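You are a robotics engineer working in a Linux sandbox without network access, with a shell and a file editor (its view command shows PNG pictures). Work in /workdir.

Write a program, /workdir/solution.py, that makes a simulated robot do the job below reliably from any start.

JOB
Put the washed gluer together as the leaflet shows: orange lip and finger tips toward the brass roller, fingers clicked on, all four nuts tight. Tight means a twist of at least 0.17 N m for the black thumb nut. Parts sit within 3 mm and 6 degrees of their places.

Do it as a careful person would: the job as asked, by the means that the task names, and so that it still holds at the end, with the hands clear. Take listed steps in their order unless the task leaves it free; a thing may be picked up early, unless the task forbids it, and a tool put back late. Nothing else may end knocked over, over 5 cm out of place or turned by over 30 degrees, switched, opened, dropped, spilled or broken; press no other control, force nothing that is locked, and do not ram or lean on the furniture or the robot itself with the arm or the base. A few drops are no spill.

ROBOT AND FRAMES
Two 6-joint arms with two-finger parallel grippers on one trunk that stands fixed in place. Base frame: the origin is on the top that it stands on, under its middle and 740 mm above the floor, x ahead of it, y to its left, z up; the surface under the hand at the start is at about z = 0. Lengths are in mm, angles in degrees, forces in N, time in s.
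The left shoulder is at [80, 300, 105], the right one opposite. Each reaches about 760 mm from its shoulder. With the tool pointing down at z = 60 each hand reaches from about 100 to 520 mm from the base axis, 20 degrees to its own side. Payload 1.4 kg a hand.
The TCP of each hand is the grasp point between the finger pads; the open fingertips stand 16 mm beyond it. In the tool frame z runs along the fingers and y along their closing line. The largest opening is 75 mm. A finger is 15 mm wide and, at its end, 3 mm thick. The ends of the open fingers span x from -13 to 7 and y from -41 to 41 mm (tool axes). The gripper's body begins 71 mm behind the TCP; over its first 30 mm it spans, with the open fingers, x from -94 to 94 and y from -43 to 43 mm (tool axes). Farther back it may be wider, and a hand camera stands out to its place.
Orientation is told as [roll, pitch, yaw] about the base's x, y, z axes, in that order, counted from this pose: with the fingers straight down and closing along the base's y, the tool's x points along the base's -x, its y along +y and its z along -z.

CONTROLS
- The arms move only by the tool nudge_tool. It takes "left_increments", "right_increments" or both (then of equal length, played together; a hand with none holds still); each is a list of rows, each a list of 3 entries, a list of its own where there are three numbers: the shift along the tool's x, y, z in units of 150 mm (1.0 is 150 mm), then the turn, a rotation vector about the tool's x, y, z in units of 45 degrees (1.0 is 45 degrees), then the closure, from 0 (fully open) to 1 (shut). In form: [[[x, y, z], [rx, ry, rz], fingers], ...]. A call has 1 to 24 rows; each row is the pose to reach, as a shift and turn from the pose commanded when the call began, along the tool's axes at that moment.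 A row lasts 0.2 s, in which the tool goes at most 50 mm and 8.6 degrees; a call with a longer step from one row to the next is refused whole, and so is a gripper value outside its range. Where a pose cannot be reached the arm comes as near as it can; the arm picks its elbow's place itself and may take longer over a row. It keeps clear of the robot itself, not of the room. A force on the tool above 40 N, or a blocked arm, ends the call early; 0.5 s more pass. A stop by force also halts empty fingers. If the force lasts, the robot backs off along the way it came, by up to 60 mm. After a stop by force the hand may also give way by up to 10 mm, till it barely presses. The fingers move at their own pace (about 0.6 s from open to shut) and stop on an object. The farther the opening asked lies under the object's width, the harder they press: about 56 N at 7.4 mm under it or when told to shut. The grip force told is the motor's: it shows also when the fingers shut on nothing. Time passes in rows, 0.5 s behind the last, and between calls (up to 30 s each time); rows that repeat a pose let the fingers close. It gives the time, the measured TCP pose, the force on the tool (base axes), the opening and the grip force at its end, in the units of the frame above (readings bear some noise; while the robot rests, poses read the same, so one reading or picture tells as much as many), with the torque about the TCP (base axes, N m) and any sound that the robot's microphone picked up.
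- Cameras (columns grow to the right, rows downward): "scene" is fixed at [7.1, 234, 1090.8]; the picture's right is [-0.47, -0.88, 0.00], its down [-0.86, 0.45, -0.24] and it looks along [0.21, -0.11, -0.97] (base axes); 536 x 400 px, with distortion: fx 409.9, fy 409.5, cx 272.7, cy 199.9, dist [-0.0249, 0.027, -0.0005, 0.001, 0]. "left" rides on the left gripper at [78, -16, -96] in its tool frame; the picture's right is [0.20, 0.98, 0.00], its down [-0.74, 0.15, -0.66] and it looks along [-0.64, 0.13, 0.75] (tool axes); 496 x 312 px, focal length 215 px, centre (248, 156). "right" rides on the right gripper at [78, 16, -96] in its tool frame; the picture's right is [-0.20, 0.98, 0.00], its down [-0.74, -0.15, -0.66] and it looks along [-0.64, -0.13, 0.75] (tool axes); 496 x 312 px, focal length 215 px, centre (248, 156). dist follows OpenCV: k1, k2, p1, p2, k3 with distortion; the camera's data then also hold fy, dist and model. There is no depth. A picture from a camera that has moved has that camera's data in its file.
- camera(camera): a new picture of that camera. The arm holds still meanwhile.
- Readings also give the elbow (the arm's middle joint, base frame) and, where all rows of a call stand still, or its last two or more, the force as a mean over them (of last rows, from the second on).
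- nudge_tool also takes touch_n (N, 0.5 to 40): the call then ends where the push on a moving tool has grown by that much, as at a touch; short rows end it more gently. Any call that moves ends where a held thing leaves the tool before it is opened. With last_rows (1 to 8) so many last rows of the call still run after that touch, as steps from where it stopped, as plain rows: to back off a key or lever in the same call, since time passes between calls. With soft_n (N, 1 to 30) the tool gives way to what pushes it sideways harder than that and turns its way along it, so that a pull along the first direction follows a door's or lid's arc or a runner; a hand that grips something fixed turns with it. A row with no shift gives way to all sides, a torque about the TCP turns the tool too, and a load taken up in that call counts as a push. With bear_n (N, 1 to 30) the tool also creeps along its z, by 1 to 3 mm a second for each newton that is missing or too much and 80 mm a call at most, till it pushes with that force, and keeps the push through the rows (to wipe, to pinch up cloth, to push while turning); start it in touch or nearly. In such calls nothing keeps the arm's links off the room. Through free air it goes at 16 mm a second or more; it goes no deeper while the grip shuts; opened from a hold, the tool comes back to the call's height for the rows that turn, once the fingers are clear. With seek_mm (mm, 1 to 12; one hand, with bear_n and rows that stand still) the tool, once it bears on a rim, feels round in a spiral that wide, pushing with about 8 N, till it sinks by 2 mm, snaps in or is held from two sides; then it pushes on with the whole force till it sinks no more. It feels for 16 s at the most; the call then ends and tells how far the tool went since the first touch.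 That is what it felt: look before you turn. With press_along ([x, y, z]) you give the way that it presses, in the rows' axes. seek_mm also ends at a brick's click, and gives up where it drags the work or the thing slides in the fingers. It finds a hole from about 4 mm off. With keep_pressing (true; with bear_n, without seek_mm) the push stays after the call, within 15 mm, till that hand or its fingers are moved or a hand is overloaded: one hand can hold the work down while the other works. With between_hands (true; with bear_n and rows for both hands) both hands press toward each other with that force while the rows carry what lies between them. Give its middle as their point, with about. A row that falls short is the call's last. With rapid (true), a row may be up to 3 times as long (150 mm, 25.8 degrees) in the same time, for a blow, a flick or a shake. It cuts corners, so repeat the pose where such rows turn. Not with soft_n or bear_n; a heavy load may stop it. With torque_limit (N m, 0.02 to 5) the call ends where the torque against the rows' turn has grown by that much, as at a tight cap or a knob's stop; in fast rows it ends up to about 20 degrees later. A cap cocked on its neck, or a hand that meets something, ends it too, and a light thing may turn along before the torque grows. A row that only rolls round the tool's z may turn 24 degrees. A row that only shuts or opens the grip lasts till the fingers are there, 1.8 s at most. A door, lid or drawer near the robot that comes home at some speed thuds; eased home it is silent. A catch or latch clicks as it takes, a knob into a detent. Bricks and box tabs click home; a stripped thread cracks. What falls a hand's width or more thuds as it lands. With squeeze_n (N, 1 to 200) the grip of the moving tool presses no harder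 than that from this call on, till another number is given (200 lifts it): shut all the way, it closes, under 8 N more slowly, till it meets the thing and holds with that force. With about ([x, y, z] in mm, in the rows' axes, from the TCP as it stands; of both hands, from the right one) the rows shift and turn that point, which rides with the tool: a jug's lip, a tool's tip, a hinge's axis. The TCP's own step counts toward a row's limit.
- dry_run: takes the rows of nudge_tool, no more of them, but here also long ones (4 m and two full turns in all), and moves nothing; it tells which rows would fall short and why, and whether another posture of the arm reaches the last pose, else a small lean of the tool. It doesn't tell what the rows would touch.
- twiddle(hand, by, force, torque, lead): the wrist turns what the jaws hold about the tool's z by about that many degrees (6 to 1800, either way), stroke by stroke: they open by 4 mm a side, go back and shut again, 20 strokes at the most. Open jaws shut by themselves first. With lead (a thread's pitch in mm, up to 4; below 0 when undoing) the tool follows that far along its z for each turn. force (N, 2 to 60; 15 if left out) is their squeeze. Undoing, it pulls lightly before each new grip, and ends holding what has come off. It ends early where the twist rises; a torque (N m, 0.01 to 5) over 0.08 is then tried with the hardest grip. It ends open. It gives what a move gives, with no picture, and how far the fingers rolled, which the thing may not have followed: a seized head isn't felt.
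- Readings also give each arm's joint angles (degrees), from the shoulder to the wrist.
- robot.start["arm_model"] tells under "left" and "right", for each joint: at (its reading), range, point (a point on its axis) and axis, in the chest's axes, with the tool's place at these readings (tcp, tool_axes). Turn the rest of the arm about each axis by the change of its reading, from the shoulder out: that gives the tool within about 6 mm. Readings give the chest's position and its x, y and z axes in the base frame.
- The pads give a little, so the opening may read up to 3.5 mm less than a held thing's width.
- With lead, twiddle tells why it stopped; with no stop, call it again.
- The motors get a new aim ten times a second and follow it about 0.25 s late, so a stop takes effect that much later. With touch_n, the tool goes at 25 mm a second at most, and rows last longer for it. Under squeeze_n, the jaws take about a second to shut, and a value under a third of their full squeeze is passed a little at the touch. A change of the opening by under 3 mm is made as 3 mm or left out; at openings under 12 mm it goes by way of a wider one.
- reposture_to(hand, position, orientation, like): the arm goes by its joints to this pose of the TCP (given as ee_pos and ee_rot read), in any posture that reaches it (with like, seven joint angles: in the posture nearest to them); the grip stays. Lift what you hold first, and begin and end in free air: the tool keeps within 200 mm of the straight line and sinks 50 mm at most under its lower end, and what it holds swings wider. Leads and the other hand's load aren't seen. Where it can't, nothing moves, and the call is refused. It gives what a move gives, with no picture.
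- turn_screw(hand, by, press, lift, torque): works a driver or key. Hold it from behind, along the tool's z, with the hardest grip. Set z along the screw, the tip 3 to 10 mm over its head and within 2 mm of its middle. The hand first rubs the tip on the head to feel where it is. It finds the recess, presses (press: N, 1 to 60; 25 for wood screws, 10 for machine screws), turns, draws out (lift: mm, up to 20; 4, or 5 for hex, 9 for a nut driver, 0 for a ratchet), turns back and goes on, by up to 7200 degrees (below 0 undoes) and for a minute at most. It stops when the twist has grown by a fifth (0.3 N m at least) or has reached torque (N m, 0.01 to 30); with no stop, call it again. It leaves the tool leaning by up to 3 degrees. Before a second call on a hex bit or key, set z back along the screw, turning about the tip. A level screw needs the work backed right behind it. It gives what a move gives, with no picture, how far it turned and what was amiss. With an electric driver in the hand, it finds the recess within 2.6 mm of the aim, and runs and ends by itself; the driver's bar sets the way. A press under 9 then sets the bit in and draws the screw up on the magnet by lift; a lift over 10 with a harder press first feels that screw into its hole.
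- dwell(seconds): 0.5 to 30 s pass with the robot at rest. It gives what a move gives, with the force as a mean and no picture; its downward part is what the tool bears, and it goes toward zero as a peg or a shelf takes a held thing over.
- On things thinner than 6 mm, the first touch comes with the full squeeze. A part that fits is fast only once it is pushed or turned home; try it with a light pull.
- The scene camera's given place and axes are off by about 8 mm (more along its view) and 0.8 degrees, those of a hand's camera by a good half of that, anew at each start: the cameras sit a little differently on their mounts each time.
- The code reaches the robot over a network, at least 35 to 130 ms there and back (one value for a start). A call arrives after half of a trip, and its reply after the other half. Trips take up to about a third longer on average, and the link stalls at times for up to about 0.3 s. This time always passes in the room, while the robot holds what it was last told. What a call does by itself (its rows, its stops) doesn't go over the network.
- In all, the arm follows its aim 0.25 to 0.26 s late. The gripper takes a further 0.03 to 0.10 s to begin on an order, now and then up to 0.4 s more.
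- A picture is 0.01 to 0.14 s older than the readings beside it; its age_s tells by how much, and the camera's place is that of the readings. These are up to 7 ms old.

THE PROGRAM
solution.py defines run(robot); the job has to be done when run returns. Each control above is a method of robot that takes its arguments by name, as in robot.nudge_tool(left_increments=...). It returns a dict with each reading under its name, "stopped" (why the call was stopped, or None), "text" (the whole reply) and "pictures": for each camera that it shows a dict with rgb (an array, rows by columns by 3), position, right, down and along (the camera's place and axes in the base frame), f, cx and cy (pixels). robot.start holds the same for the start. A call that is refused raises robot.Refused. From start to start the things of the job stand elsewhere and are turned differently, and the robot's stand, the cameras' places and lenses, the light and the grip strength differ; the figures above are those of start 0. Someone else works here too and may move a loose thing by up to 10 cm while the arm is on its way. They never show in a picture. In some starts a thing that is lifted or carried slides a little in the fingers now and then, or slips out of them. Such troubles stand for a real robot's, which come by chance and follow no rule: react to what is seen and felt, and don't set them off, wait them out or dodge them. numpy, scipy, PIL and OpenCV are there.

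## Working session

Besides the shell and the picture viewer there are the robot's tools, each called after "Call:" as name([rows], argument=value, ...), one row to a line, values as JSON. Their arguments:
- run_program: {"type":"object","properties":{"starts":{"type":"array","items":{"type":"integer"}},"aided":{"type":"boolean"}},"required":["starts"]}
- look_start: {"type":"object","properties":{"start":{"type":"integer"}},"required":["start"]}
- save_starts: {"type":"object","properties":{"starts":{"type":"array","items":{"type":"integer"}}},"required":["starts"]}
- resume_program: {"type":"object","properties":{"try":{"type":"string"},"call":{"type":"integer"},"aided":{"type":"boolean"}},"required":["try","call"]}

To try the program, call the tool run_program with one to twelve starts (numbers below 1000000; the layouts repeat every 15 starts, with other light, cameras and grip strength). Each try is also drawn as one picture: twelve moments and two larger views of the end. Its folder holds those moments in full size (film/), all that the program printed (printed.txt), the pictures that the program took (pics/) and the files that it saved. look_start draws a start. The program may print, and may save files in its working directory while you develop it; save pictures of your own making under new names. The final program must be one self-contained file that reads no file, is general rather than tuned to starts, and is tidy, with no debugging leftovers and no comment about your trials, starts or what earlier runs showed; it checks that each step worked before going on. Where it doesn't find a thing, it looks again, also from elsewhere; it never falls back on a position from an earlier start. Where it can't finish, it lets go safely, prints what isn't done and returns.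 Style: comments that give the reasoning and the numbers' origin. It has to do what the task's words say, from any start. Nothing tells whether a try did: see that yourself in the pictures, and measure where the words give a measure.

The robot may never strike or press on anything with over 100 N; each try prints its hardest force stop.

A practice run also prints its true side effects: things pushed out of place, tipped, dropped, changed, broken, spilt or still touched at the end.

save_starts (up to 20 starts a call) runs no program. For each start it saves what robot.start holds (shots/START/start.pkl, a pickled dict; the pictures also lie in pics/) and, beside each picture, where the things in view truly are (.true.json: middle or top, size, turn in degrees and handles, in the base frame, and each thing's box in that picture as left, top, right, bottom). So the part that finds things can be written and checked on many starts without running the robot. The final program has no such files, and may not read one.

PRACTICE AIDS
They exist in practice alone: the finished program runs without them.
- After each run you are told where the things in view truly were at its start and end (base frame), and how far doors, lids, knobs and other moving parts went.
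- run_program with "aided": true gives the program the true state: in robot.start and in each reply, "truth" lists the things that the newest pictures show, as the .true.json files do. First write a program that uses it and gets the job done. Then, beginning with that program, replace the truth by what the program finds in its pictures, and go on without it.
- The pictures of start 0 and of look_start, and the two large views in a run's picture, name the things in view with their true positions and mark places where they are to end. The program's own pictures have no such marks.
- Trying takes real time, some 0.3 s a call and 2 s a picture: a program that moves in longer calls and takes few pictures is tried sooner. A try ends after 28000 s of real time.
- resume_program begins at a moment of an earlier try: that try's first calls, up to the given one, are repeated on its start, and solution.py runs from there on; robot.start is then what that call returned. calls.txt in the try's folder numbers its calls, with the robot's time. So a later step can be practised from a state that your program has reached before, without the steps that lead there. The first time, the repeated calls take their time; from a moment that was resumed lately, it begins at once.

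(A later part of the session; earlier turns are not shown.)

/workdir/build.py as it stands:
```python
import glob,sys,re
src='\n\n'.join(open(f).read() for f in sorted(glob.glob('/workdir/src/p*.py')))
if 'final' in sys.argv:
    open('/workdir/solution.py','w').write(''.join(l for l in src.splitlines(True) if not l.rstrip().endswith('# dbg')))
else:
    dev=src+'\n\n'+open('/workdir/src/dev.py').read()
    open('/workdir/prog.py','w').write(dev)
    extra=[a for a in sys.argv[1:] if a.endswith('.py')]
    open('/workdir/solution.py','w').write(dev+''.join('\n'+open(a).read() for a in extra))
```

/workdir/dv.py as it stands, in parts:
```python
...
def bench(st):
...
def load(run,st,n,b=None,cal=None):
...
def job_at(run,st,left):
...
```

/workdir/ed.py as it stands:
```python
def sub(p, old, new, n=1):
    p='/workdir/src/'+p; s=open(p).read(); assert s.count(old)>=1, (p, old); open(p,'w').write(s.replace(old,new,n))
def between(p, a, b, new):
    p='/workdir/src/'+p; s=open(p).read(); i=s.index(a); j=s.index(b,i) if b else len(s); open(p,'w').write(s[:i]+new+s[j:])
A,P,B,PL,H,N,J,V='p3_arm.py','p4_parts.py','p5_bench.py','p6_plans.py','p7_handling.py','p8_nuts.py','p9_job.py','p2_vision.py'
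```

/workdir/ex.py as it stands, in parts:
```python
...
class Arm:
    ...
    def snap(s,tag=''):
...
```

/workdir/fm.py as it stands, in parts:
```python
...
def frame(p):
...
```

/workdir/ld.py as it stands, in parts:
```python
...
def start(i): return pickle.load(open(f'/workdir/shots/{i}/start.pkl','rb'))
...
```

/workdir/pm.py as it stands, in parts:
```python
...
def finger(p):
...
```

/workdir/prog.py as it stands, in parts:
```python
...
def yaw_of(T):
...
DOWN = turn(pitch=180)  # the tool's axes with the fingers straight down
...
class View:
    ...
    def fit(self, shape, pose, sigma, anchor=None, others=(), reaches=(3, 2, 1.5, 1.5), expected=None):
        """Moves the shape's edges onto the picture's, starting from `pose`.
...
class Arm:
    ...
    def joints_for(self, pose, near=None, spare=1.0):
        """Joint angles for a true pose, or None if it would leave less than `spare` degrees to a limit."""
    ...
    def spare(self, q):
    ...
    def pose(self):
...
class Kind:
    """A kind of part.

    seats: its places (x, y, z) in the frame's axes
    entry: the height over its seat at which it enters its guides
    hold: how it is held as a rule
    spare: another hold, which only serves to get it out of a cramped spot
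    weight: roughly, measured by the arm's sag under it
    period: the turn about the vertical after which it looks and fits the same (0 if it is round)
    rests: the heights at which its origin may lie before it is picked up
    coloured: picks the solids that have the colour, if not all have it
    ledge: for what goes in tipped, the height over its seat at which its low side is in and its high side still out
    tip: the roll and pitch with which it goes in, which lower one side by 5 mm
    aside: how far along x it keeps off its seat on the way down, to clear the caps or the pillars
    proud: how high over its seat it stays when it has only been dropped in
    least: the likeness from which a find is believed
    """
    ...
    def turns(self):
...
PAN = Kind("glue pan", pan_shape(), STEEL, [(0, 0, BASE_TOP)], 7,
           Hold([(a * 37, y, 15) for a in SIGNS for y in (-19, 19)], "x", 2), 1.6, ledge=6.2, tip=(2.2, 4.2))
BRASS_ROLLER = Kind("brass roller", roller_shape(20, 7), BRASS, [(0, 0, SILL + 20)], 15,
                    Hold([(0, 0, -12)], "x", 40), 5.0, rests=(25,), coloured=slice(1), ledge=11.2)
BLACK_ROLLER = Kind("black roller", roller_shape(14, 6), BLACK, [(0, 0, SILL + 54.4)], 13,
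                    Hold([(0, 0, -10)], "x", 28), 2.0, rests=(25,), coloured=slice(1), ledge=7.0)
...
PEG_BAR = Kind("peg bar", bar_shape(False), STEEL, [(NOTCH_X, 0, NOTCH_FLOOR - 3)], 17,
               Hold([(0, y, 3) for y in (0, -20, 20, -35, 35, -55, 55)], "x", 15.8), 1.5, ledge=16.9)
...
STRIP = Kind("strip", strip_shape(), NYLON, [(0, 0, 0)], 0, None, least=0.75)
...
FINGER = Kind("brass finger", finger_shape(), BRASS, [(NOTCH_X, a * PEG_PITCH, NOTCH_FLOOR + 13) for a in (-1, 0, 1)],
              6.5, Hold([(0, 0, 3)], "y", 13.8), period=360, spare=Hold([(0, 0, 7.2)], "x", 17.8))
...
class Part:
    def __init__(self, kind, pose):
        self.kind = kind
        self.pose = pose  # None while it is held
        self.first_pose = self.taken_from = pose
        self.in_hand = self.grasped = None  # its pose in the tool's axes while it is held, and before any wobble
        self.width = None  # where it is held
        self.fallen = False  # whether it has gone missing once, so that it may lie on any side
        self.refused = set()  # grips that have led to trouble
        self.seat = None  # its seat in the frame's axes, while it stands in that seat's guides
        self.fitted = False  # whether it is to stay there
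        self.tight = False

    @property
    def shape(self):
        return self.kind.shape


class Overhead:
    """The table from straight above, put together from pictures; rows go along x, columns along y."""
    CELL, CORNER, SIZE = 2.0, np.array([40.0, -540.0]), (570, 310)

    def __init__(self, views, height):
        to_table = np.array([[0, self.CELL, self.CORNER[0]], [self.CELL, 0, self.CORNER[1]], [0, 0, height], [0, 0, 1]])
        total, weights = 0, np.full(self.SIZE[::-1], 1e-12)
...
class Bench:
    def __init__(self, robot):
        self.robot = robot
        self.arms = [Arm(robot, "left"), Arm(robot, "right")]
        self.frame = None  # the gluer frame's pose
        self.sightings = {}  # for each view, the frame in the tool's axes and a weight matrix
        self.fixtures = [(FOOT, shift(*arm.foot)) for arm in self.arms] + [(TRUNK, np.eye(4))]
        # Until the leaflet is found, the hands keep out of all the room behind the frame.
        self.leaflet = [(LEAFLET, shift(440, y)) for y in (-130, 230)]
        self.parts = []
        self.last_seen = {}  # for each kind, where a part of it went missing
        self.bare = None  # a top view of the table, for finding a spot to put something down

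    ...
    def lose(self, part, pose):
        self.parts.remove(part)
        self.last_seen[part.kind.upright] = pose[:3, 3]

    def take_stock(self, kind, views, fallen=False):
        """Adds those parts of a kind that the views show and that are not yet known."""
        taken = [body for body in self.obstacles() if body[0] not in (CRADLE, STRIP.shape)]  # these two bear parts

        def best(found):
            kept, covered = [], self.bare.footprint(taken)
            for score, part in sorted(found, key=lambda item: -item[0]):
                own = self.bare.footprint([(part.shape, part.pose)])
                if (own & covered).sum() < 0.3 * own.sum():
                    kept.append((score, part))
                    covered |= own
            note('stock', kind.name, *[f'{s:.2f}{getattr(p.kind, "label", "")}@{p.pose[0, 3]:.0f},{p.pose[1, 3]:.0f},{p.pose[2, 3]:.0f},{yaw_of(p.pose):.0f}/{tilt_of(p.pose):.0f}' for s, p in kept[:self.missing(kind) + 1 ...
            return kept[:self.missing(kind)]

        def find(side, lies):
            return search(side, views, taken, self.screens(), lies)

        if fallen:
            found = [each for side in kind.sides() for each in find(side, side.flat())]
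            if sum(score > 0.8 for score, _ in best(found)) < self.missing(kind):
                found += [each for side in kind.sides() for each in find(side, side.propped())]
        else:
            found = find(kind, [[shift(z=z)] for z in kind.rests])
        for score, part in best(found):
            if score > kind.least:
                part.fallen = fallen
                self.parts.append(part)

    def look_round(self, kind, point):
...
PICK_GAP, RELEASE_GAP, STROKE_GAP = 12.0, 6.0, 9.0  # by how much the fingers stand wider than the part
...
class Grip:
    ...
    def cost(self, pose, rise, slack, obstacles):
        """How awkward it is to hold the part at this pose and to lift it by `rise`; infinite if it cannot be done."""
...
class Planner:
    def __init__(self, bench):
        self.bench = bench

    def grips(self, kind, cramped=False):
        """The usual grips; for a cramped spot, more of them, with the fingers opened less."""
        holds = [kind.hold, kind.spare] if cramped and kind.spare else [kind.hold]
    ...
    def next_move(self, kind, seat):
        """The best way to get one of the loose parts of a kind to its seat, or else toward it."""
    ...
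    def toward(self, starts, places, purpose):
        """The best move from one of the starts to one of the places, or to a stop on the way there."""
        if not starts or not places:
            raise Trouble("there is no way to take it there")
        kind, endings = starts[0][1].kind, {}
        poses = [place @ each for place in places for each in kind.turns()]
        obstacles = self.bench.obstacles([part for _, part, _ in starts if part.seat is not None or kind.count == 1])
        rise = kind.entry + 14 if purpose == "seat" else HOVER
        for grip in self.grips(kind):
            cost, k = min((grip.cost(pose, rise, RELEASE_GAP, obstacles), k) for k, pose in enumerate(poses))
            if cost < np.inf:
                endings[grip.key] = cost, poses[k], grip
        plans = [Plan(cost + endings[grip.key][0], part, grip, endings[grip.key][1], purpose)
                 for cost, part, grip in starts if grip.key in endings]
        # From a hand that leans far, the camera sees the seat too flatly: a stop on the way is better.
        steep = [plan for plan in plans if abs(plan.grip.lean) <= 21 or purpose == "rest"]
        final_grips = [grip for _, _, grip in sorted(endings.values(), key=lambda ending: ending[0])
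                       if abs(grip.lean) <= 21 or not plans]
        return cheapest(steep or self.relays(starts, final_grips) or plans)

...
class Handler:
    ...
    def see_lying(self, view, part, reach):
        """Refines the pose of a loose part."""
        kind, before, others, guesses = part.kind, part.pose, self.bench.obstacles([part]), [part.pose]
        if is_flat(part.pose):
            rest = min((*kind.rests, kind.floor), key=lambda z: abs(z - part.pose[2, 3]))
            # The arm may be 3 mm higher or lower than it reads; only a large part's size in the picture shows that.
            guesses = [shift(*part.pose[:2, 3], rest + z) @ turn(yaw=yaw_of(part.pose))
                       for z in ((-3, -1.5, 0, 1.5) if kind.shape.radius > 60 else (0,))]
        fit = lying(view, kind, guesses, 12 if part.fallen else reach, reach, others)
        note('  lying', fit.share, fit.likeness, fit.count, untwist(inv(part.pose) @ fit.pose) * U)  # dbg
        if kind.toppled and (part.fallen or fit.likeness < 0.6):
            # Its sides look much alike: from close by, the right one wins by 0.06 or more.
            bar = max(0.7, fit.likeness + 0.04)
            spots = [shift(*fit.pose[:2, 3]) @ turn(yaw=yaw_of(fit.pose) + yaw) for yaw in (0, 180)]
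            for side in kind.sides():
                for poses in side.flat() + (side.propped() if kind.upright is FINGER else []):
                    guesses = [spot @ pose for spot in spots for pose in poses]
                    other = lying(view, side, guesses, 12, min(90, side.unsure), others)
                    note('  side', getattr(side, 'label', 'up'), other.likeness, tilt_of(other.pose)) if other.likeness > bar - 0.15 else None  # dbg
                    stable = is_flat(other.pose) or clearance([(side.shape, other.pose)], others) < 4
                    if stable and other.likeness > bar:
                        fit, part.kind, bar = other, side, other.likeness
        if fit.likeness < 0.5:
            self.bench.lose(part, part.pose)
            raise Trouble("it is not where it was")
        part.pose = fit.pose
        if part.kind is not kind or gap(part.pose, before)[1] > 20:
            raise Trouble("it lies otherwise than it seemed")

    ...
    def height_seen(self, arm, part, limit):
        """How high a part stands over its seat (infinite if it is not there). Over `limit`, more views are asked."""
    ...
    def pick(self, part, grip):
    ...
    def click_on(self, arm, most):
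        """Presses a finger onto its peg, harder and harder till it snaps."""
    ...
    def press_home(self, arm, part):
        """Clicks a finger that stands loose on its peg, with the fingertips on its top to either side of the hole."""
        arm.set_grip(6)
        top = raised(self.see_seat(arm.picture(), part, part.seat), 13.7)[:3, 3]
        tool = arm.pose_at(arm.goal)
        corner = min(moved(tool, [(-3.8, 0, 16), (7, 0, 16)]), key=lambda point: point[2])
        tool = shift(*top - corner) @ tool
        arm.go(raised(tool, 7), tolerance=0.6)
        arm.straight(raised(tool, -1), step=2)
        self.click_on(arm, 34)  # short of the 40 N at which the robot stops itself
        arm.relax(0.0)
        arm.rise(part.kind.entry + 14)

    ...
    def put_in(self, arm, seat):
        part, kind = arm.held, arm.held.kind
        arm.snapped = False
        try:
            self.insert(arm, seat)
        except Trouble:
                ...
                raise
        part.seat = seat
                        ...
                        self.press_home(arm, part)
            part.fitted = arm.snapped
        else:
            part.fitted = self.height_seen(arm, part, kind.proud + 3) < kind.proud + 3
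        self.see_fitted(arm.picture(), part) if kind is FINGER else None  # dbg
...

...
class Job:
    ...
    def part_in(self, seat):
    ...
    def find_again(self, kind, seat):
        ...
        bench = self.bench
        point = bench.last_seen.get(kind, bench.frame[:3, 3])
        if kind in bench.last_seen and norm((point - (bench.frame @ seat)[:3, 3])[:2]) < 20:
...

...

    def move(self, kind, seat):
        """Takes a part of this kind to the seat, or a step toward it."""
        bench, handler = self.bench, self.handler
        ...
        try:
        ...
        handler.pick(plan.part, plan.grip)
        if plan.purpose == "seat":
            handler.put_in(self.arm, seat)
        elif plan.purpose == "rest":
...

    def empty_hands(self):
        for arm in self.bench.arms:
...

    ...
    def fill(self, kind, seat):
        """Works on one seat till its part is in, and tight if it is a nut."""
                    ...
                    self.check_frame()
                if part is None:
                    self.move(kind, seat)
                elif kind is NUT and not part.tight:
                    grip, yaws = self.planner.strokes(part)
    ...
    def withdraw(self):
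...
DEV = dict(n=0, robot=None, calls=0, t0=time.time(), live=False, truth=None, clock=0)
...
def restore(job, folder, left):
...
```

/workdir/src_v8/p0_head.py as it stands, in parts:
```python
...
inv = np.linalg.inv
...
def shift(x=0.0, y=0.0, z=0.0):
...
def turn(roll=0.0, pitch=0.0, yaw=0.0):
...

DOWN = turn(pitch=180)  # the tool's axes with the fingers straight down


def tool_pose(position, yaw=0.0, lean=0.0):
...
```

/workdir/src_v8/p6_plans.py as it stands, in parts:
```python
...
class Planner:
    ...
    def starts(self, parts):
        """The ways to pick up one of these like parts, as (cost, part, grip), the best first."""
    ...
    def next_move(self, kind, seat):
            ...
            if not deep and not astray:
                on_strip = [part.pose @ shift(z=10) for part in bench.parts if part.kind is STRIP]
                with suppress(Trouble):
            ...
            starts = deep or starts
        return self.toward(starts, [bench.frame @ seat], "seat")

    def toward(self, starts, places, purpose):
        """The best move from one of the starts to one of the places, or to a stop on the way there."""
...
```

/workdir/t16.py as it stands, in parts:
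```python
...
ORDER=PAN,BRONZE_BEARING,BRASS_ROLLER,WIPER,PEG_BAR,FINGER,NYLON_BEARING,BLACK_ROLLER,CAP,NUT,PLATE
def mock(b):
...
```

```bash
cd /workdir
python3 - <<'E'
from ed import *
sub('p0_head.py','''DOWN = turn(pitch=180)  # the tool's axes with the fingers straight down
''','''DOWN = turn(pitch=180)  # the tool's axes with the fingers straight down
HALF_TURN = turn(yaw=180)
''')
sub(P,"    period: the turn about the vertical after which it looks and fits the same (0 if it is round)","    period: the turn about the vertical after which it looks the same (0 if it is round)")
sub(P,'''        self.tight = False

    @property
    def shape(self):
        return self.kind.shape
''','''        self.tight = False
        self.ends = np.eye(4)  # takes its pose to one whose y axis points to the same end as when it was laid out

    @property
    def shape(self):
        return self.kind.shape

    def tell_ends(self, before):
        """Tells its ends apart, which may look alike, by the way that it pointed before."""
        self.ends = HALF_TURN if self.pose[:3, 1] @ before[:3, 1] < 0 else np.eye(4)
        if self.kind.period == 180:
            self.pose, self.ends = self.pose @ self.ends, np.eye(4)
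''')
sub(B,"self.last_seen = {}  # for each kind, where a part of it went missing","self.last_seen = {}  # for each kind, the pose in which a part of it went missing")
sub(B,"self.last_seen[part.kind.upright] = pose[:3, 3]","self.last_seen[part.kind.upright] = pose @ part.ends")
sub(B,'''                part.fallen = fallen
''','''                part.fallen = fallen
                part.tell_ends(self.last_seen.get(kind, self.frame))
''')
sub(H,'''        part.pose = fit.pose
        if part.kind is not kind''','''        part.pose = fit.pose
        part.tell_ends(before @ part.ends)
        if part.kind is not kind''')
sub(J,"point = bench.last_seen.get(kind, bench.frame[:3, 3])","point = bench.last_seen.get(kind, bench.frame)[:3, 3]")
sub(PL,'''        poses = [place @ each for place in places for each in kind.turns()]
''','''        # What looks the same both ways round need not be so: the fingers click onto the peg bar one way only.
        # So it has to go in as it was laid out, and so do the others unless that takes a move more.
        surcharge = 0 if purpose == "rest" or not kind.period else np.inf if kind is PEG_BAR else 100
        poses = [(surcharge if k else 0, place @ each) for place in places for k, each in enumerate(kind.turns())]
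''')
sub(PL,'''            cost, k = min((grip.cost(pose, rise, RELEASE_GAP, obstacles), k) for k, pose in enumerate(poses))
            if cost < np.inf:
                endings[grip.key] = cost, poses[k], grip
''','''            cost, pose = min(((extra + grip.cost(pose, rise, RELEASE_GAP, obstacles), pose) for extra, pose in poses),
                             key=lambda ending: ending[0])
            if cost < np.inf:
                endings[grip.key] = cost, pose, grip
''')
E
python3 build.py; cat t16.py | head -30
cat > t64.py <<'E'
"""plan mock without travel: which way round do the parts go in"""
from dv import *
import sys
from t16 import mock
def test(run,st):
    j=job_at(run,st,19); b=j.bench; pl=j.planner; mock(b); out=f'{st%15:2d} '
    if not any(p.kind is STRIP for p in b.parts): b.parts.append(Part(STRIP,shift(222,-175)))
    for p in b.parts: p.tell_ends(b.frame)
    for k in ORDER:
        out+=f'|{k.name.split()[-1][:3]} '
        for seat in k.seats:
            for i in range(4):
                try: p=pl.next_move(k,seat)
                except Trouble: out+='FAIL '; break
                a=p.grip.arm; part=p.part
                part.pose=p.target; part.fitted=p.purpose=='seat'; part.seat=inv(b.frame)@p.target if part.fitted else None
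                out+=f"{a.side[0].upper()}{p.grip.lean}"+(('~' if k.period and part.seat[1,1]<0 else '')+(f'({p.cost%100:.1f})' if 'c' in sys.argv else '')+' ' if part.fitted else '>')
                if part.fitted: break
    return out
if __name__=='__main__':
    from multiprocessing import Pool
    for o in Pool(2).starmap(test,[(28,s) for s in range(77,85)]+[(26,57),(24,43),(24,44),(24,45),(23,40),(21,31),(23,41)]): print(o)
E
export OMP_NUM_THREADS=1 OPENBLAS_NUM_THREADS=1; time timeout 560 python3 t64.py
```

```text
"""kinematic mock: checks that every planned move has a free way"""
from dv import *
import sys
from t27 import cache
ORDER=PAN,BRONZE_BEARING,BRASS_ROLLER,WIPER,PEG_BAR,FINGER,NYLON_BEARING,BLACK_ROLLER,CAP,NUT,PLATE
def mock(b):
    b.robot_allows=lambda *a:True
    for a in b.arms:
        def send(aims,a=a): a.q=a.goal
        a.send=send; a.aim_known=True
        a.goal=a.q=a.joints_for(tool_pose(a.foot + [250, a.sign * 60, 185], a.sign * 14, 15))
def test(run,st):
    b=cache(run,st)
    for a in b.arms:
        e=a.errors.copy(); e[3]=np.radians(float(os.environ.get('OFF',0)) or np.degrees(e[3])); a.set_errors(e)
    b.parts.append(Part(STRIP,shift(226,-174)))
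    mock(b); pl=Planner(b); out=f'{st} '; t0=time.time()
    def tr(a,pose,tag):
        nonlocal out
        q=a.needs(pose)
        try: b.travel(a,q)
        except Trouble as e:
            out+=f'!{tag}'; 
            if len(sys.argv)>2: print(tag,[len(b.column(a,e)) for e in (a.goal,q)],a.goal,q)
            a.goal=a.q=q
    for k in ORDER:
        out+=f'|{k.name.split()[0][:5]} '
        for seat in k.seats:
            for i in range(4):
                try: p=pl.next_move(k,seat)
real	9m20.013s
user	0m1.625s
sys	0m0.183s
```

```bash
cd /workdir; pkill -f t64.py; sed -i 's/for o in Pool(2).starmap(test,\(.*\)): print(o)/for o in Pool(2).imap(one,\1): print(o,flush=True)/; s/^if __name__/def one(a):\n    t=time.time(); return test(*a)+f" {time.time()-t:.0f}s"\nif __name__/' t64.py; export OMP_NUM_THREADS=1 OPENBLAS_NUM_THREADS=1; nproc; uptime; python3 t64.py > /tmp/t64.out 2>&1 &
sleep 500; cat /tmp/t64.out
```

```text
1
 06:24:59 up 1 day, 13:40,  0 users,  load average: 0.48, 1.33, 0.87
 2 |pan L0 |bea L7 L14 |rol L7 |bar R7 |bar R21 |fin R14 R7>L7 R28>L7 |bea R0>L7 R7 |rol L7 |cap L7 R14 |nut L7 L7 R14 R7 |pla R7  87s
 3 |pan L0 |bea L7 L14 |rol L7 |bar R7 |bar R14 |fin R14 R21 R-7>L7 |bea R7>L7 R-7>R7 |rol L7 |cap L7 R-14>R14 |nut L7 L7 R14 L14 |pla R7  92s
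 4 |pan L0 |bea L7 L14 |rol L7 |bar R7 |bar R21 |fin R14 R-14>L7 L14>L7 |bea R0>L7 R14 |rol L7 |cap L7 R14 |nut L7 L7 R14 L14 |pla R14>R7  111s
 5 |pan L0 |bea L7 L14 |rol L7 |bar R7 |bar R21 |fin R14 R0>L7 R-14>L7 |bea R0>L7 R7 |rol L7 |cap L7 R14 |nut L7 L7 R14 L14 |pla R0>R7  102s
 6 |pan L0 |bea L7 L14 |rol L7 |bar R7 |bar R21 |fin R14 R21 R14>L0 |bea R0>L7 R7 |rol L7 |cap L7 R14 |nut L7 L7 R14 L14 |pla L21>R7  96s
 7 |pan L0 |bea L7 L14 |rol L7 |bar R14 |bar R21 |fin R21 R-14>L7 R-7>L7 |bea R0>L7 R14 |rol L7 |cap L7 R14 |nut L7 L7 R14 L14 |pla R0>R7  115s
 8 |pan L0 |bea L7 L-7>R7 |rol L7 |bar R7 |bar R14 |fin R14 R21 R21>L0 |bea R0>L7 R7 |rol L7 |cap L7 R-28>R14 |nut L7 L7 R14 L14 |pla R0>R7  141s
 9 |pan L0 |bea L7 L-14>R7 |rol L7 |bar R7 |bar R21 |fin R14 R21 R28>L7 |bea R0>L7 R7 |rol L7 |cap L7 R-14>R14 |nut L7 L7 R14 L14 |pla R0>R7  118s
```

```bash
cd /workdir; grep -h "stock\|== " runs/030_start63/notes.txt | grep -v "turn nut\|thumb nut" | cut -c1-150; grep -n "push\|fitted\|sink\|feel" runs/030_start85/notes.txt | sed -n 12,40p | cut -c1-120; sleep 330; cat /tmp/t64.out | tail -n 7
```

```text
[103 p32] stock glue pan 0.82@203,292,-1,25/0 0.39@225,-172,-0,-6/0
[103 p32] stock brass roller 0.78@314,311,25,-2/0
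[103 p32] stock black roller 0.81@386,310,24,-1/0
[103 p32] stock wiper bar 0.90@276,-188,0,0/0
[103 p32] stock feed plate 0.92@219,-172,10,176/0
[103 p32] stock peg bar 0.86@334,-177,0,2/0
[103 p32] stock strip 0.49@352,292,0,-1/0
[103 p32] stock red cap 0.96@208,-298,-0,157/0 0.96@356,472,-0,31/0
[103 p32] stock bronze bearing 0.92@214,412,-0,171/0 0.85@154,416,-0,177/0 0.49@366,564,-0,34/0
[103 p32] stock nylon bearing 0.80@207,-349,-0,164/0 0.74@464,-337,0,161/0 0.50@351,384,-0,-1/0
[103 p32] stock brass finger 0.90@378,-109,0,97/0 0.83@393,-182,-0,103/0 0.79@452,-261,-0,124/0 0.54@380,580,-0,111/0
[103 p32] == glue pan ('left', (37, -19, 15), 90, 0) True seat  [342.53  57.29  14.1    0.     0.   179.32]
[133 p39] == bronze bearing ('left', (0, 0, 12), 180, 7) True seat  [343.6  147.28  25.8    0.     0.   179.32]
[169 p46] == bronze bearing ('left', (0, 0, 12), 180, 14) True seat  [341.45 -32.7   25.8    0.     0.   179.32]
[200 p53] == brass roller ('left', (0, 0, -12), 90, 7) True seat  [342.53  57.29  45.8    0.     0.   179.32]
[230 p60] == wiper bar ('right', (0, 0, 9), 90, 7) True seat  [292.53  57.89  40.8    0.     0.    -0.68]
[265 p67] == peg bar ('right', (0, -35, 3), 90, 14) True seat  [392.52  56.69  40.8    0.     0.    -0.68]
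[297 p74] == brass finger ('right', (0, 0, 3), 0, 14) True seat  [392.    13.19  56.8    0.     0.    -0.68]
[350 p83] == brass finger ('right', (0, 0, 3), 0, 21) True seat  [392.52  56.69  56.8    0.     0.    -0.68]
[372 p87] == brass finger ('right', (0, 0, 3), 180, -14) False rest  [140. -40.   0.   0.   0. -80.]
[393 p91] == brass finger ('left', (0, 0, 3), 0, 7) True seat  [392.52  56.69  56.8    0.     0.    -0.68]
[453 p100] == brass finger ('right', (0, 0, 3), 180, -7) False rest  [140. -40.   0.   0.   0. -80.]
[474 p104] == brass finger ('left', (0, 0, 3), 0, 7) True seat  [393.04 100.19  56.8    0.     0.    -0.68]
[518 p112] == nylon bearing ('right', (0, 0, 12), 180, 7) False rest  [ 140.  -40.    0.    0.    0. -100.]
[542 p116] == nylon bearing ('left', (0, 0, 12), 0, 7) True seat  [343.6  147.28  55.8    0.     0.    -0.68]
[580 p123] == nylon bearing ('right', (0, 0, 12), 180, -7) False rest  [ 180. -440.    0.    0.    0.  120.]
[600 p127] == nylon bearing ('right', (0, 0, 12), 180, 7) True seat  [341.45 -32.7   55.8    0.     0.   179.32]
[634 p135] == black roller ('left', (0, 0, -10), 90, 7) True seat  [342.53  57.29  80.2    0.     0.   179.32]
[673 p143] == red cap ('left', (0, 0, 1.5), 0, 7) True seat  [343.6  147.28  89.8    0.     0.    -0.68]
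[701 p149] == red cap ('right', (0, 0, 1.5), 180, -14) False rest  [ 200. -420.    0.    0.    0.   20.]
[725 p153] == red cap ('right', (0, 0, 1.5), 0, 14) True seat  [341.45 -32.7   89.8    0.     0.    -0.68]
[1438 p191] == feed plate ('right', (0, 0, -7), 270, 7) True seat  [276.53  58.08  62.9    0.     0.   179.32]
266:[338 p84]   fitted 0.86 265 0.07
314:[395 p96]   sink -1.4,0.5,4.6 -0.5,0.2,4.2 -0.4,0.1,3.8 -0.3,-0.4,3.6
315:[399 p96]   feel -1.9,0.7,4.1 2.3,-1.3,4.2 -0.7,0.8,4.2 0.8,-0.8,4.4
316:[402 p96]   sink -0.2,0.0,4.1 0.6,-0.3,3.5 -0.1,0.1,3.4
317:[409 p96]   push 25.00 False
334:[428 p99]   sink -0.2,0.0,4.8 -0.2,0.1,4.7 0.1,-0.1,4.0 -0.1,0.2,4.0
335:[432 p99]   feel -2.2,-0.0,4.5 2.4,-1.5,4.2 -0.3,0.8,4.6 1.1,-0.5,4.4
336:[435 p99]   sink 1.2,0.0,4.6 -0.0,0.8,3.9 0.5,0.5,4.1
348:[450 p101]   sink 0.1,-0.4,4.0 0.3,-0.5,3.7 0.3,-0.6,3.5 0.3,-0.5,2.9
349:[457 p101]   push 25.00 False
356:[473 p102]   sink -0.1,0.5,5.0 0.0,0.4,4.8 -0.6,0.7,4.3 -0.6,0.7,3.9
357:[476 p102]   feel -1.6,0.7,4.8 4.9,-0.2,2.2 1.6,1.4,-0.2
358:[476 p102]   sink
359:[481 p102]   push 19.00 True
363:[490 p103]   fitted 0.78 183 0.22
405:[544 p114]   sink 0.2,-1.3,2.9 0.4,-0.6,1.9 0.3,-0.9,1.8 0.8,-0.6,2.0
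406:[547 p114]   push 13.00 True
410:[555 p115]   fitted 0.96 174 0.15
447:[614 p125]   sink -0.2,-1.4,3.7 0.6,-0.7,0.6
448:[620 p125]   push 22.00 True
452:[630 p126]   fitted 0.92 169 0.51
487:[686 p136]   sink 0.4,-0.6,30.5 0.4,-0.6,22.3 0.3,-0.9,13.4 1.3,-0.1,5.3 0.5,-0.3,0.1
490:[690 p137]   fitted 0.89 279 -0.41
520:[729 p145]   sink 0.9,0.2,28.3 1.8,0.8,19.0 2.1,0.9,10.0 2.5,1.3,1.6 2.4,1.4,1.5 2.0,1.9,-1.4
523:[733 p146]   fitted 0.74 257 0.44
548:[767 p152]   sink -0.6,0.8,0.1
551:[771 p153]   fitted 0.86 192 -0.53
571:[795 p158]   sink 0.7,0.2,17.2 -0.3,0.2,9.2 -0.0,-0.2,1.0
574:[799 p159]   fitted 0.97 223 0.84
12 |pan L0 |bea L7 L-14>R14 |rol L7 |bar R14 |bar R21 |fin R21 R14>L7 R21>L7 |bea R0>L7 R28>R14 |rol L7 |cap L7 R-21>R14 |nut L7 L7 R14 L14 |pla R0>R7  99s
13 |pan L0 |bea L7 L14 |rol L7 |bar R7 |bar R21 |fin R14 R21 R0>L7 |bea R0>L7 R14 |rol L7 |cap L7 R-21>R14 |nut L7 L7 R14 L14 |pla R0>R7  88s
14 |pan L0 |bea L7 L14 |rol L7 |bar R7 |bar R21 |fin R14 R21 R-14>L7 |bea R0>L7 R14 |rol L7 |cap L7 R-28>R14 |nut L7 L7 R14 R7 |pla R0>R7  98s
 0 |pan L0 |bea L7 L0>R7 |rol L7 |bar R7 |bar R14 |fin R14 R21 R-7>L7 |bea R0>L7 R14 |rol L7 |cap L7 R14 |nut L14 L7 R14 L14 |pla R7  85s
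10 |pan L0 |bea L7 L14 |rol L7 |bar R7 |bar R21 |fin R14 R0>L7 R0>L7 |bea R0>L7 R7 |rol L7 |cap L7 R-21>R14 |nut L7 L7 R14 L14 |pla R7  88s
 1 |pan L0 |bea L7 L-7>R14 |rol L7 |bar R14 |bar R21 |fin R21 R0>L7 R28>L7 |bea R0>L7 R14 |rol L7 |cap L7 R14 |nut L7 L7 R14 R14 |pla R14  111s
11 |pan L0 |bea L7 L0>R7~ |rol L7 |bar R7 |bar R21 |fin R14 R0>L7 R-14>L7 |bea R0>L7 R14 |rol L7 |cap L7 R14 |nut L7 L7 R14 L14 |pla R7  96s
```

```bash
cd /workdir; cp src_v8/p6_plans.py src/p6_plans.py; python3 - <<'E'
from ed import *
sub(PL,"on_strip = [part.pose @ shift(z=10) for part in bench.parts if part.kind is STRIP]","on_strip = [part.pose @ shift(z=10) @ each\n                            for part in bench.parts if part.kind is STRIP for each in kind.turns()]")
sub(PL,'''        return self.toward(starts, [bench.frame @ seat], "seat")
''','''        # What looks the same both ways round need not be so: the fingers click onto the peg bar one way only.
        # So the parts go in the way round that they were laid out; the others are turned if there is no such way.
        places = [bench.frame @ seat @ each for each in kind.turns()]
        with suppress(Trouble):
            return self.toward(starts, places[:1] if kind.period else places, "seat")
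        return self.toward(starts, [] if kind is PEG_BAR else places[1:], "seat")
''')
sub(PL,'''        poses = [place @ each for place in places for each in kind.turns()]
''','')
sub(PL,"for k, pose in enumerate(poses))","for k, pose in enumerate(places))")
sub(PL,"endings[grip.key] = cost, poses[k], grip","endings[grip.key] = cost, places[k], grip")
E
python3 build.py
cat > t65.py <<'E'
"""old (either way round) against new plans for the symmetric parts"""
from dv import *
import sys
from t16 import mock
def test(run,st):
    j=job_at(run,st,19); b=j.bench; pl=j.planner; mock(b); out=f'{st%15:2d} '
    for p in b.parts: p.tell_ends(b.frame)
    for k in ORDER:
        for seat in k.seats:
            loose=[p for p in b.parts if p.kind is k and not p.fitted]
            if k in (PAN,BRASS_ROLLER,BLACK_ROLLER,PEG_BAR):
                S=pl.starts(loose); out+=f'\n   {k.name:13s}'
                for places in ([b.frame@seat,b.frame@seat@HALF_TURN],[b.frame@seat]):
                    p=pl.toward(S,places,'seat'); g=p.grip; T=p.part.pose@g.tool; E=p.target@g.tool; q=g.arm.joints_for(T); qe=g.arm.joints_for(E)
                    out+=f' {p.purpose} {p.cost:5.1f} {g.arm.side[0]}{g.lean:3d} pick({T[0,3]:.0f},{T[1,3]:.0f},{yaw_of(T@DOWN):4.0f}) sp{g.arm.spare(q):3.0f} end({E[0,3]:.0f},{E[1,3]:.0f},{yaw_of(E@DOWN):4.0f}) sp{g.arm.spare(qe):3.0f} |'
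            part=loose[0]; part.pose=b.frame@seat; part.fitted=True; part.seat=seat
    return out
for a in [(28,s) for s in range(77,85)]+[(26,57),(24,43),(24,44),(24,45),(23,40),(21,31),(23,41)]: print(test(*a),flush=True)
E
export OMP_NUM_THREADS=1 OPENBLAS_NUM_THREADS=1; time timeout 560 python3 t65.py
```

```text
 2 
   glue pan      seat   3.3 l  0 pick(275,268,  84) sp 34 end(316,75, -91) sp 24 | seat   3.7 l  0 pick(279,303, -96) sp 32 end(390,74, -91) sp 18 |
   brass roller  seat   1.6 l  7 pick(326,310,  88) sp 34 end(353,57, -91) sp 25 | seat   1.6 l  7 pick(326,311, -92) sp 29 end(353,57, -91) sp 25 |
   peg bar       seat   4.1 r 21 pick(364,-208,  85) sp 41 end(402,32,  89) sp 23 | seat   4.1 r 21 pick(364,-208,  85) sp 41 end(402,32,  89) sp 23 |
   black roller  seat   1.9 l  7 pick(399,309,  89) sp 30 end(353,57, -91) sp 17 | seat   1.9 l  7 pick(399,310, -91) sp 29 end(353,57, -91) sp 17 |
 3 
   glue pan      seat   3.6 l  0 pick(246,287, 114) sp 13 end(306,76, -91) sp 25 | seat   3.9 l  0 pick(231,319, -66) sp 32 end(380,75, -91) sp 19 |
   brass roller  seat   1.6 l  7 pick(315,313,  89) sp 34 end(343,58, -91) sp 27 | seat   1.6 l  7 pick(315,314, -91) sp 29 end(343,58, -91) sp 27 |
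   peg bar       seat   3.9 r 14 pick(335,-214,  92) sp 38 end(393,20,  89) sp 19 | seat   3.9 r 14 pick(335,-214,  92) sp 38 end(393,20,  89) sp 19 |
   black roller  seat   1.8 l  7 pick(387,312,  89) sp 31 end(343,58, -91) sp 19 | seat   1.8 l  7 pick(387,313, -91) sp 29 end(343,58, -91) sp 19 |
 4 
   glue pan      seat   3.5 l  0 pick(240,258,  83) sp 32 end(313,81, -89) sp 26 | seat   3.8 l  0 pick(244,292, -97) sp 32 end(387,82, -89) sp 20 |
   brass roller  seat   1.6 l  7 pick(316,317,  91) sp 35 end(350,64, -89) sp 27 | seat   1.6 l  7 pick(316,318, -89) sp 29 end(350,64, -89) sp 27 |
   peg bar       seat   4.6 r 21 pick(451,-227,  89) sp 30 end(400,40,  91) sp 21 | seat   4.6 r 21 pick(451,-227,  89) sp 30 end(400,40,  91) sp 21 |
   black roller  seat   1.8 l  7 pick(388,318,  90) sp 32 end(350,64, -89) sp 19 | seat   1.8 l  7 pick(388,319, -90) sp 29 end(350,64, -89) sp 19 |
 5 
   glue pan      seat   4.3 l  0 pick(198,260,  91) sp 27 end(312,77, -90) sp 26 | seat   4.9 l  0 pick(197,294, -89) sp 28 end(386,78, -90) sp 19 |
   brass roller  seat   1.6 l  7 pick(316,314,  91) sp 35 end(349,60, -90) sp 27 | seat   1.6 l  7 pick(316,315, -89) sp 30 end(349,60, -90) sp 27 |
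   peg bar       seat   4.8 r 21 pick(472,-151,  95) sp 27 end(399,36,  90) sp 22 | seat   4.8 r 21 pick(472,-151,  95) sp 27 end(399,36,  90) sp 22 |
   black roller  seat   1.8 l  7 pick(389,314,  90) sp 32 end(349,60, -90) sp 19 | seat   1.8 l  7 pick(389,315, -90) sp 29 end(349,60, -90) sp 19 |
 6 
   glue pan      seat   4.4 l  0 pick(191,251,  87) sp 26 end(299,83, -89) sp 27 | seat   4.9 l  0 pick(193,286, -93) sp 27 end(373,85, -89) sp 22 |
   brass roller  seat   1.5 l  7 pick(298,319,  92) sp 35 end(336,67, -89) sp 29 | seat   1.5 l  7 pick(298,320, -88) sp 29 end(336,67, -89) sp 29 |
   peg bar       seat   4.0 r 21 pick(343,-224,  98) sp 32 end(387,44,  91) sp 24 | seat   4.0 r 21 pick(343,-224,  98) sp 32 end(387,44,  91) sp 24 |
   black roller  seat   1.7 l  7 pick(371,322,  91) sp 33 end(336,67, -89) sp 21 | seat   1.7 l  7 pick(371,322, -89) sp 28 end(336,67, -89) sp 21 |
 7 
   glue pan      seat   3.5 l  0 pick(242,264, 100) sp 20 end(321,81, -89) sp 25 | seat   4.0 l  0 pick(236,299, -80) sp 32 end(395,82, -89) sp 19 |
   brass roller  seat   1.6 l  7 pick(324,318,  90) sp 35 end(359,65, -89) sp 26 | seat   1.6 l  7 pick(324,319, -90) sp 29 end(359,65, -89) sp 26 |
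   peg bar       seat   4.5 r 21 pick(340,-205,  82) sp 42 end(409,41,  91) sp 16 | seat   4.5 r 21 pick(340,-205,  82) sp 42 end(409,41,  91) sp 16 |
   black roller  seat   1.9 l  7 pick(396,319,  90) sp 31 end(359,65, -89) sp 18 | seat   1.9 l  7 pick(396,320, -90) sp 28 end(359,65, -89) sp 18 |
 8 
   glue pan      seat   3.6 l  0 pick(227,271,  92) sp 28 end(302,76, -90) sp 27 | seat   4.0 l  0 pick(225,306, -88) sp 32 end(376,75, -90) sp 21 |
   brass roller  seat   1.5 l  7 pick(310,313,  90) sp 33 end(339,58, -90) sp 28 | seat   1.5 l  7 pick(310,314, -90) sp 29 end(339,58, -90) sp 28 |
   peg bar       seat   3.7 r 14 pick(344,-230,  83) sp 39 end(389,35,  90) sp 16 | seat   3.7 r 14 pick(344,-230,  83) sp 39 end(389,35,  90) sp 16 |
   black roller  seat   1.7 l  7 pick(383,312,  89) sp 31 end(339,58, -90) sp 20 | seat   1.7 l  7 pick(383,312, -91) sp 29 end(339,58, -90) sp 20 |
 9 
   glue pan      seat   3.6 l  0 pick(229,264,  83) sp 31 end(313,78, -90) sp 26 | seat   4.0 l  0 pick(234,299, -97) sp 31 end(387,78, -90) sp 19 |
   brass roller  seat   1.6 l  7 pick(316,315,  90) sp 35 end(350,61, -90) sp 27 | seat   1.6 l  7 pick(316,316, -90) sp 29 end(350,61, -90) sp 27 |
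   peg bar       seat   4.1 r 21 pick(345,-208,  91) sp 39 end(400,37,  90) sp 23 | seat   4.1 r 21 pick(345,-208,  91) sp 39 end(400,37,  90) sp 23 |
   black roller  seat   1.8 l  7 pick(389,315,  90) sp 31 end(350,61, -90) sp 19 | seat   1.8 l  7 pick(389,316, -90) sp 29 end(350,61, -90) sp 19 |
12 
   glue pan      seat   3.6 l  0 pick(235,277,  91) sp 32 end(315,81, -89) sp 26 | seat   3.9 l  0 pick(234,312, -89) sp 32 end(389,83, -89) sp 20 |
   brass roller  seat   1.6 l  7 pick(314,319,  92) sp 35 end(353,65, -89) sp 27 | seat   1.6 l  7 pick(314,319, -88) sp 30 end(353,65, -89) sp 27 |
   peg bar       seat   4.8 r 21 pick(453,-219,  93) sp 28 end(403,42,  91) sp 19 | seat   4.8 r 21 pick(453,-219,  93) sp 28 end(403,42,  91) sp 19 |
   black roller  seat   1.8 l  7 pick(387,320,  90) sp 32 end(353,65, -89) sp 19 | seat   1.8 l  7 pick(387,320, -90) sp 29 end(353,65, -89) sp 19 |
13 
   glue pan      seat   3.5 l  0 pick(243,276, 104) sp 20 end(314,72, -91) sp 25 | seat   4.0 l  0 pick(234,309, -76) sp 33 end(388,70, -91) sp 18 |
   brass roller  seat   1.6 l  7 pick(326,309,  88) sp 35 end(350,54, -91) sp 26 | seat   1.6 l  7 pick(326,309, -92) sp 28 end(350,54, -91) sp 26 |
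   peg bar       seat   4.0 r 21 pick(346,-238,  93) sp 34 end(400,29,  89) sp 25 | seat   4.0 r 21 pick(346,-238,  93) sp 34 end(400,29,  89) sp 25 |
   black roller  seat   1.9 l  7 pick(398,307,  88) sp 31 end(350,54, -91) sp 18 | seat   1.9 l  7 pick(398,308, -92) sp 27 end(350,54, -91) sp 18 |
14 
   glue pan      seat   4.1 l  0 pick(205,262,  78) sp 29 end(315,74, -90) sp 25 | seat   4.4 l  0 pick(212,296,-102) sp 28 end(389,74, -90) sp 18 |
   brass roller  seat   1.6 l  7 pick(321,311,  90) sp 35 end(352,57, -90) sp 26 | seat   1.6 l  7 pick(321,312, -90) sp 26 end(352,57, -90) sp 26 |
   peg bar       seat   4.1 r 21 pick(368,-202,  93) sp 38 end(402,33,  90) sp 22 | seat   4.1 r 21 pick(368,-202,  93) sp 38 end(402,33,  90) sp 22 |
   black roller  seat   1.9 l  7 pick(393,311,  90) sp 31 end(352,57, -90) sp 18 | seat   1.9 l  7 pick(393,312, -90) sp 25 end(352,57, -90) sp 18 |
 0 
   glue pan      seat   3.6 l  0 pick(240,275,  82) sp 29 end(320,66, -93) sp 22 | seat   4.1 l  0 pick(245,309, -98) sp 29 end(394,62, -93) sp 14 |
   brass roller  seat   1.7 l  7 pick(338,302,  87) sp 31 end(356,47, -93) sp 22 | seat   1.8 l  7 pick(338,303, -93) sp 28 end(356,47, -93) sp 22 |
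   peg bar       seat   3.9 r 14 pick(350,-241,  87) sp 38 end(404,7,  87) sp 19 | seat   3.9 r 14 pick(350,-241,  87) sp 38 end(404,7,  87) sp 19 |
   black roller  seat   2.2 l  7 pick(411,299,  88) sp 27 end(356,47, -93) sp 14 | seat   2.2 l  7 pick(411,300, -92) sp 26 end(356,47, -93) sp 14 |
10 
   glue pan      seat   3.5 l  0 pick(241,281,  96) sp 32 end(316,73, -91) sp 25 | seat   3.9 l  0 pick(238,316, -84) sp 32 end(390,71, -91) sp 19 |
   brass roller  seat   1.6 l  7 pick(326,309,  89) sp 34 end(353,55, -91) sp 26 | seat   1.6 l  7 pick(326,310, -91) sp 26 end(353,55, -91) sp 26 |
   peg bar       seat   4.1 r 21 pick(371,-238,  88) sp 39 end(402,30,  89) sp 23 | seat   4.1 r 21 pick(371,-238,  88) sp 39 end(402,30,  89) sp 23 |
   black roller  seat   1.9 l  7 pick(398,307,  89) sp 31 end(353,55, -91) sp 18 | seat   1.9 l  7 pick(398,308, -91) sp 26 end(353,55, -91) sp 18 |
 1 
   glue pan      seat   3.7 l  0 pick(234,275, 103) sp 23 end(326,81, -89) sp 24 | seat   4.2 l  0 pick(226,309, -77) sp 30 end(400,82, -89) sp 17 |
   brass roller  seat   1.7 l  7 pick(328,318,  91) sp 33 end(363,65, -89) sp 24 | seat   1.7 l  7 pick(328,319, -89) sp 28 end(363,65, -89) sp 24 |
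   peg bar       seat   4.8 r 21 pick(379,-195,  92) sp 35 end(414,41,  91) sp 15 | seat   4.8 r 21 pick(379,-195,  92) sp 35 end(414,41,  91) sp 15 |
   black roller  seat   2.0 l  7 pick(402,318,  90) sp 29 end(363,65, -89) sp 16 | seat   2.0 l  7 pick(402,319, -90) sp 27 end(363,65, -89) sp 16 |
11 
   glue pan      seat   3.5 l  0 pick(251,264,  84) sp 31 end(324,69, -91) sp 23 | seat   4.0 l  0 pick(254,299, -96) sp 31 end(398,67, -91) sp 15 |
   brass roller  seat   1.7 l  7 pick(335,306,  88) sp 33 end(360,51, -91) sp 23 | seat   1.7 l  7 pick(335,306, -92) sp 25 end(360,51, -91) sp 23 |
   peg bar       seat   4.2 r 21 pick(370,-223,  94) sp 35 end(410,25,  89) sp 21 | seat   4.2 r 21 pick(370,-223,  94) sp 35 end(410,25,  89) sp 21 |
   black roller  seat   2.1 l  7 pick(408,303,  88) sp 29 end(360,51, -91) sp 15 | seat   2.1 l  7 pick(408,304, -92) sp 25 end(360,51, -91) sp 15 |
real	5m56.205s
user	5m40.899s
sys	0m0.383s
```

```bash
cd /workdir; python3 - <<'E'
from ed import *
sub(H,'''        self.bench = bench

    # Measuring''','''        self.bench = bench
        self.silent = 0  # how often a finger has gone right down on its peg without a click

    # Measuring''')
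sub(H,'''            part.fitted = arm.snapped
''','''            part.fitted = arm.snapped
            self.silent += not arm.snapped and self.height_seen(arm, part, 3) < 3
''')
sub(H,"self.click_on(arm, 34)  # short of the 40 N at which the robot stops itself","self.click_on(arm, 31)  # over the 25 N that a push fit may need, short of the robot's stop at 40 N")
sub(J,'''    def move(self, kind, seat):
        """Takes a part of this kind to the seat, or a step toward it."""''','''    def move(self, kind, seat, back=False):
        """Takes a part of this kind to the seat or a step toward it, or else from there back to the table."""''')
sub(J,'''        if plan.purpose == "seat":
            handler.put_in''','''        if back:
            self.empty_hands()
        elif plan.purpose == "seat":
            handler.put_in''')
sub(J,'''    def empty_hands(self):''','''    def move_finger(self, seat):
        """The same for a finger. If they go right down but none clicks, the peg bar is put in the other way round."""
        bar, fingers = self.part_in(PEG_BAR.seats[0]), [part for part in self.bench.parts if part.kind is FINGER]
        if bar is None:
            self.move(PEG_BAR, PEG_BAR.seats[0])
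        elif self.handler.silent < 2 or any(part.fitted for part in fingers):
            self.move(FINGER, seat)
        elif any(part.seat is not None for part in fingers):
            self.move(FINGER, seat, back=True)
        else:
            print("The fingers do not click, so the peg bar is turned round.")
            bar.pose, bar.seat, bar.fitted = bar.pose @ HALF_TURN, bar.seat @ HALF_TURN, False
            self.handler.silent = 0

    def empty_hands(self):''')
sub(J,'''                if part is None:
                    self.move(kind, seat)
''','''                if part is None and kind is FINGER:
                    self.move_finger(seat)
                elif part is None:
                    self.move(kind, seat)
''')
E
cat > e8.py <<'E'
@guarded
def run(robot):
    robot.start = pickle.load(open('/workdir/shots/3/start.pkl', 'rb'))
    job = Job(robot); restore(job, '/workdir/runs/032_start63', 13); b, h, pl = job.bench, job.handler, job.planner
    DEV['world'] = lambda: dict(frame=b.frame, parts=[(p.kind.name + getattr(p.kind, 'label', ''), p.pose, p.in_hand, p.seat is not None) for p in b.parts], leaflet=[p for _, p in b.leaflet])
    for seat in FINGER.seats:
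        job.fill(FINGER, seat); print('clicked', seat[1, 3])
    job.withdraw()
E
python3 build.py e8.py; sed -n '1,2p;325,329p' runs/032_start63/calls.txt; wc -l runs/032_start63/calls.txt; grep step runs/032_start63/notes.txt
```

```text
1 1.4 s nudge_tool
2 2.2 s reposture_to
325 510.2 s nudge_tool
326 511.8 s nudge_tool
327 511.8 s camera
328 513.7 s dry_run
329 518.9 s nudge_tool
887 runs/032_start63/calls.txt
[327 p79] step 13 clock 511.80
[650 p109] step 12 clock 918.40
[887 p133] step 11 clock 1220.20
```

Call:
resume_program(try="032_start63", call=327)

```text
start 63: the program ran to its end; ended at 890 s after 306 calls; force stops 0; side effects: none; picture: runs/033_start63/film.png
truly, at the start (base frame, mm): bronze bearing middle [162.0, 420.0, 15.0], turned -96.0 degrees; nylon bearing middle [225.0, -349.0, 16.0], turned -105.0 degrees; red cheek cap middle [363.0, 474.0, 5.0], turned -59.0 degrees; bronze bearing middle [223.0, 413.0, 15.0], turned -100.0 degrees; nylon bearing middle [484.0, -332.0, 16.0], turned -108.0 degrees; red cheek cap middle [225.0, -297.0, 5.0], turned -112.0 degrees; steel glue pan middle [214.0, 293.0, 12.0], turned -64.0 degrees; brass glue roller middle [324.0, 315.0, 25.0], turned -90.0 degrees; black rubber roller middle [396.0, 315.0, 25.0], turned -90.0 degrees; orange wiper bar middle [302.0, -186.0, 8.0], turned -89.0 degrees; peg bar middle [350.0, -175.0, 11.0], turned -88.0 degrees; steel feed plate middle [233.0, -170.0, 17.0], turned -93.0 degrees; black thumb nut middle [165.0, 55.0, 7.0], turned -77.0 degrees; black thumb nut middle [193.0, 138.0, 7.0], turned -116.0 degrees; black thumb nut middle [169.0, 10.0, 7.0], turned -85.0 degrees; black thumb nut middle [219.0, -48.0, 7.0], turned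 -110.0 degrees
truly, at the end (base frame, mm): bronze bearing middle [355.0, -30.0, 41.0], turned -90.0 degrees; nylon bearing middle [225.0, -349.0, 16.0], turned -105.0 degrees; red cheek cap middle [363.0, 474.0, 5.0], turned -59.0 degrees; bronze bearing middle [355.0, 150.0, 41.0], turned -90.0 degrees; nylon bearing middle [484.0, -332.0, 16.0], turned -108.0 degrees; red cheek cap middle [225.0, -297.0, 5.0], turned -112.0 degrees; steel glue pan middle [355.0, 61.0, 26.0], turned 90.0 degrees; brass glue roller middle [354.0, 61.0, 46.0], turned 90.0 degrees; black rubber roller middle [396.0, 315.0, 25.0], turned -90.0 degrees; orange wiper bar middle [316.0, 60.0, 49.0], turned -90.0 degrees; peg bar middle [405.0, 59.0, 52.0], turned 90.0 degrees; steel feed plate middle [233.0, -170.0, 17.0], turned -93.0 degrees; black thumb nut middle [165.0, 55.0, 7.0], turned -77.0 degrees; black thumb nut middle [193.0, 138.0, 7.0], turned -116.0 degrees; black thumb nut middle [169.0, 10.0, 7.0], turned -85.0 degrees; black thumb nut middle [219.0, -48.0, 7.0], turned -110.0 degrees
Setback with the brass finger: it does not sit in its place.
Setback with the brass finger: it is not in the frame.
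Setback with the brass finger: it is not in the frame.
Setback with the brass finger: it is not in the frame.
Setback with the brass finger: it is not in the frame.
Setback with the brass finger: it is not in the frame.
Setback with the brass finger: it is not in the frame.
Setback with the brass finger: it is not in the frame.
Setback with the brass finger: it is not in the frame.
Setback with the brass finger: it is not in the frame.
Setback with the brass finger: it is not in the frame.
Setback with the brass finger: it is not in the frame.
Setback with the brass finger: it is not in the frame.
Setback with the brass finger: it is not in the frame.
Setback with the brass finger: it is not in the frame.
Setback with the brass finger: it is not in the frame.
Setback with the brass finger: it is not in the frame.
Setback with the brass finger: it is not in the frame.
Setback with the brass finger: it is not in the frame.
Setback with the brass finger: it is not in the frame.
Setback with the brass finger: it is not in the frame.
Setback with the brass finger: it is not in the frame.
Setback with the brass finger: it is not in the frame.
Setback with the brass finger: it is not in the frame.
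CRASH <run_path>.Trouble: brass finger: it is not in the frame
```

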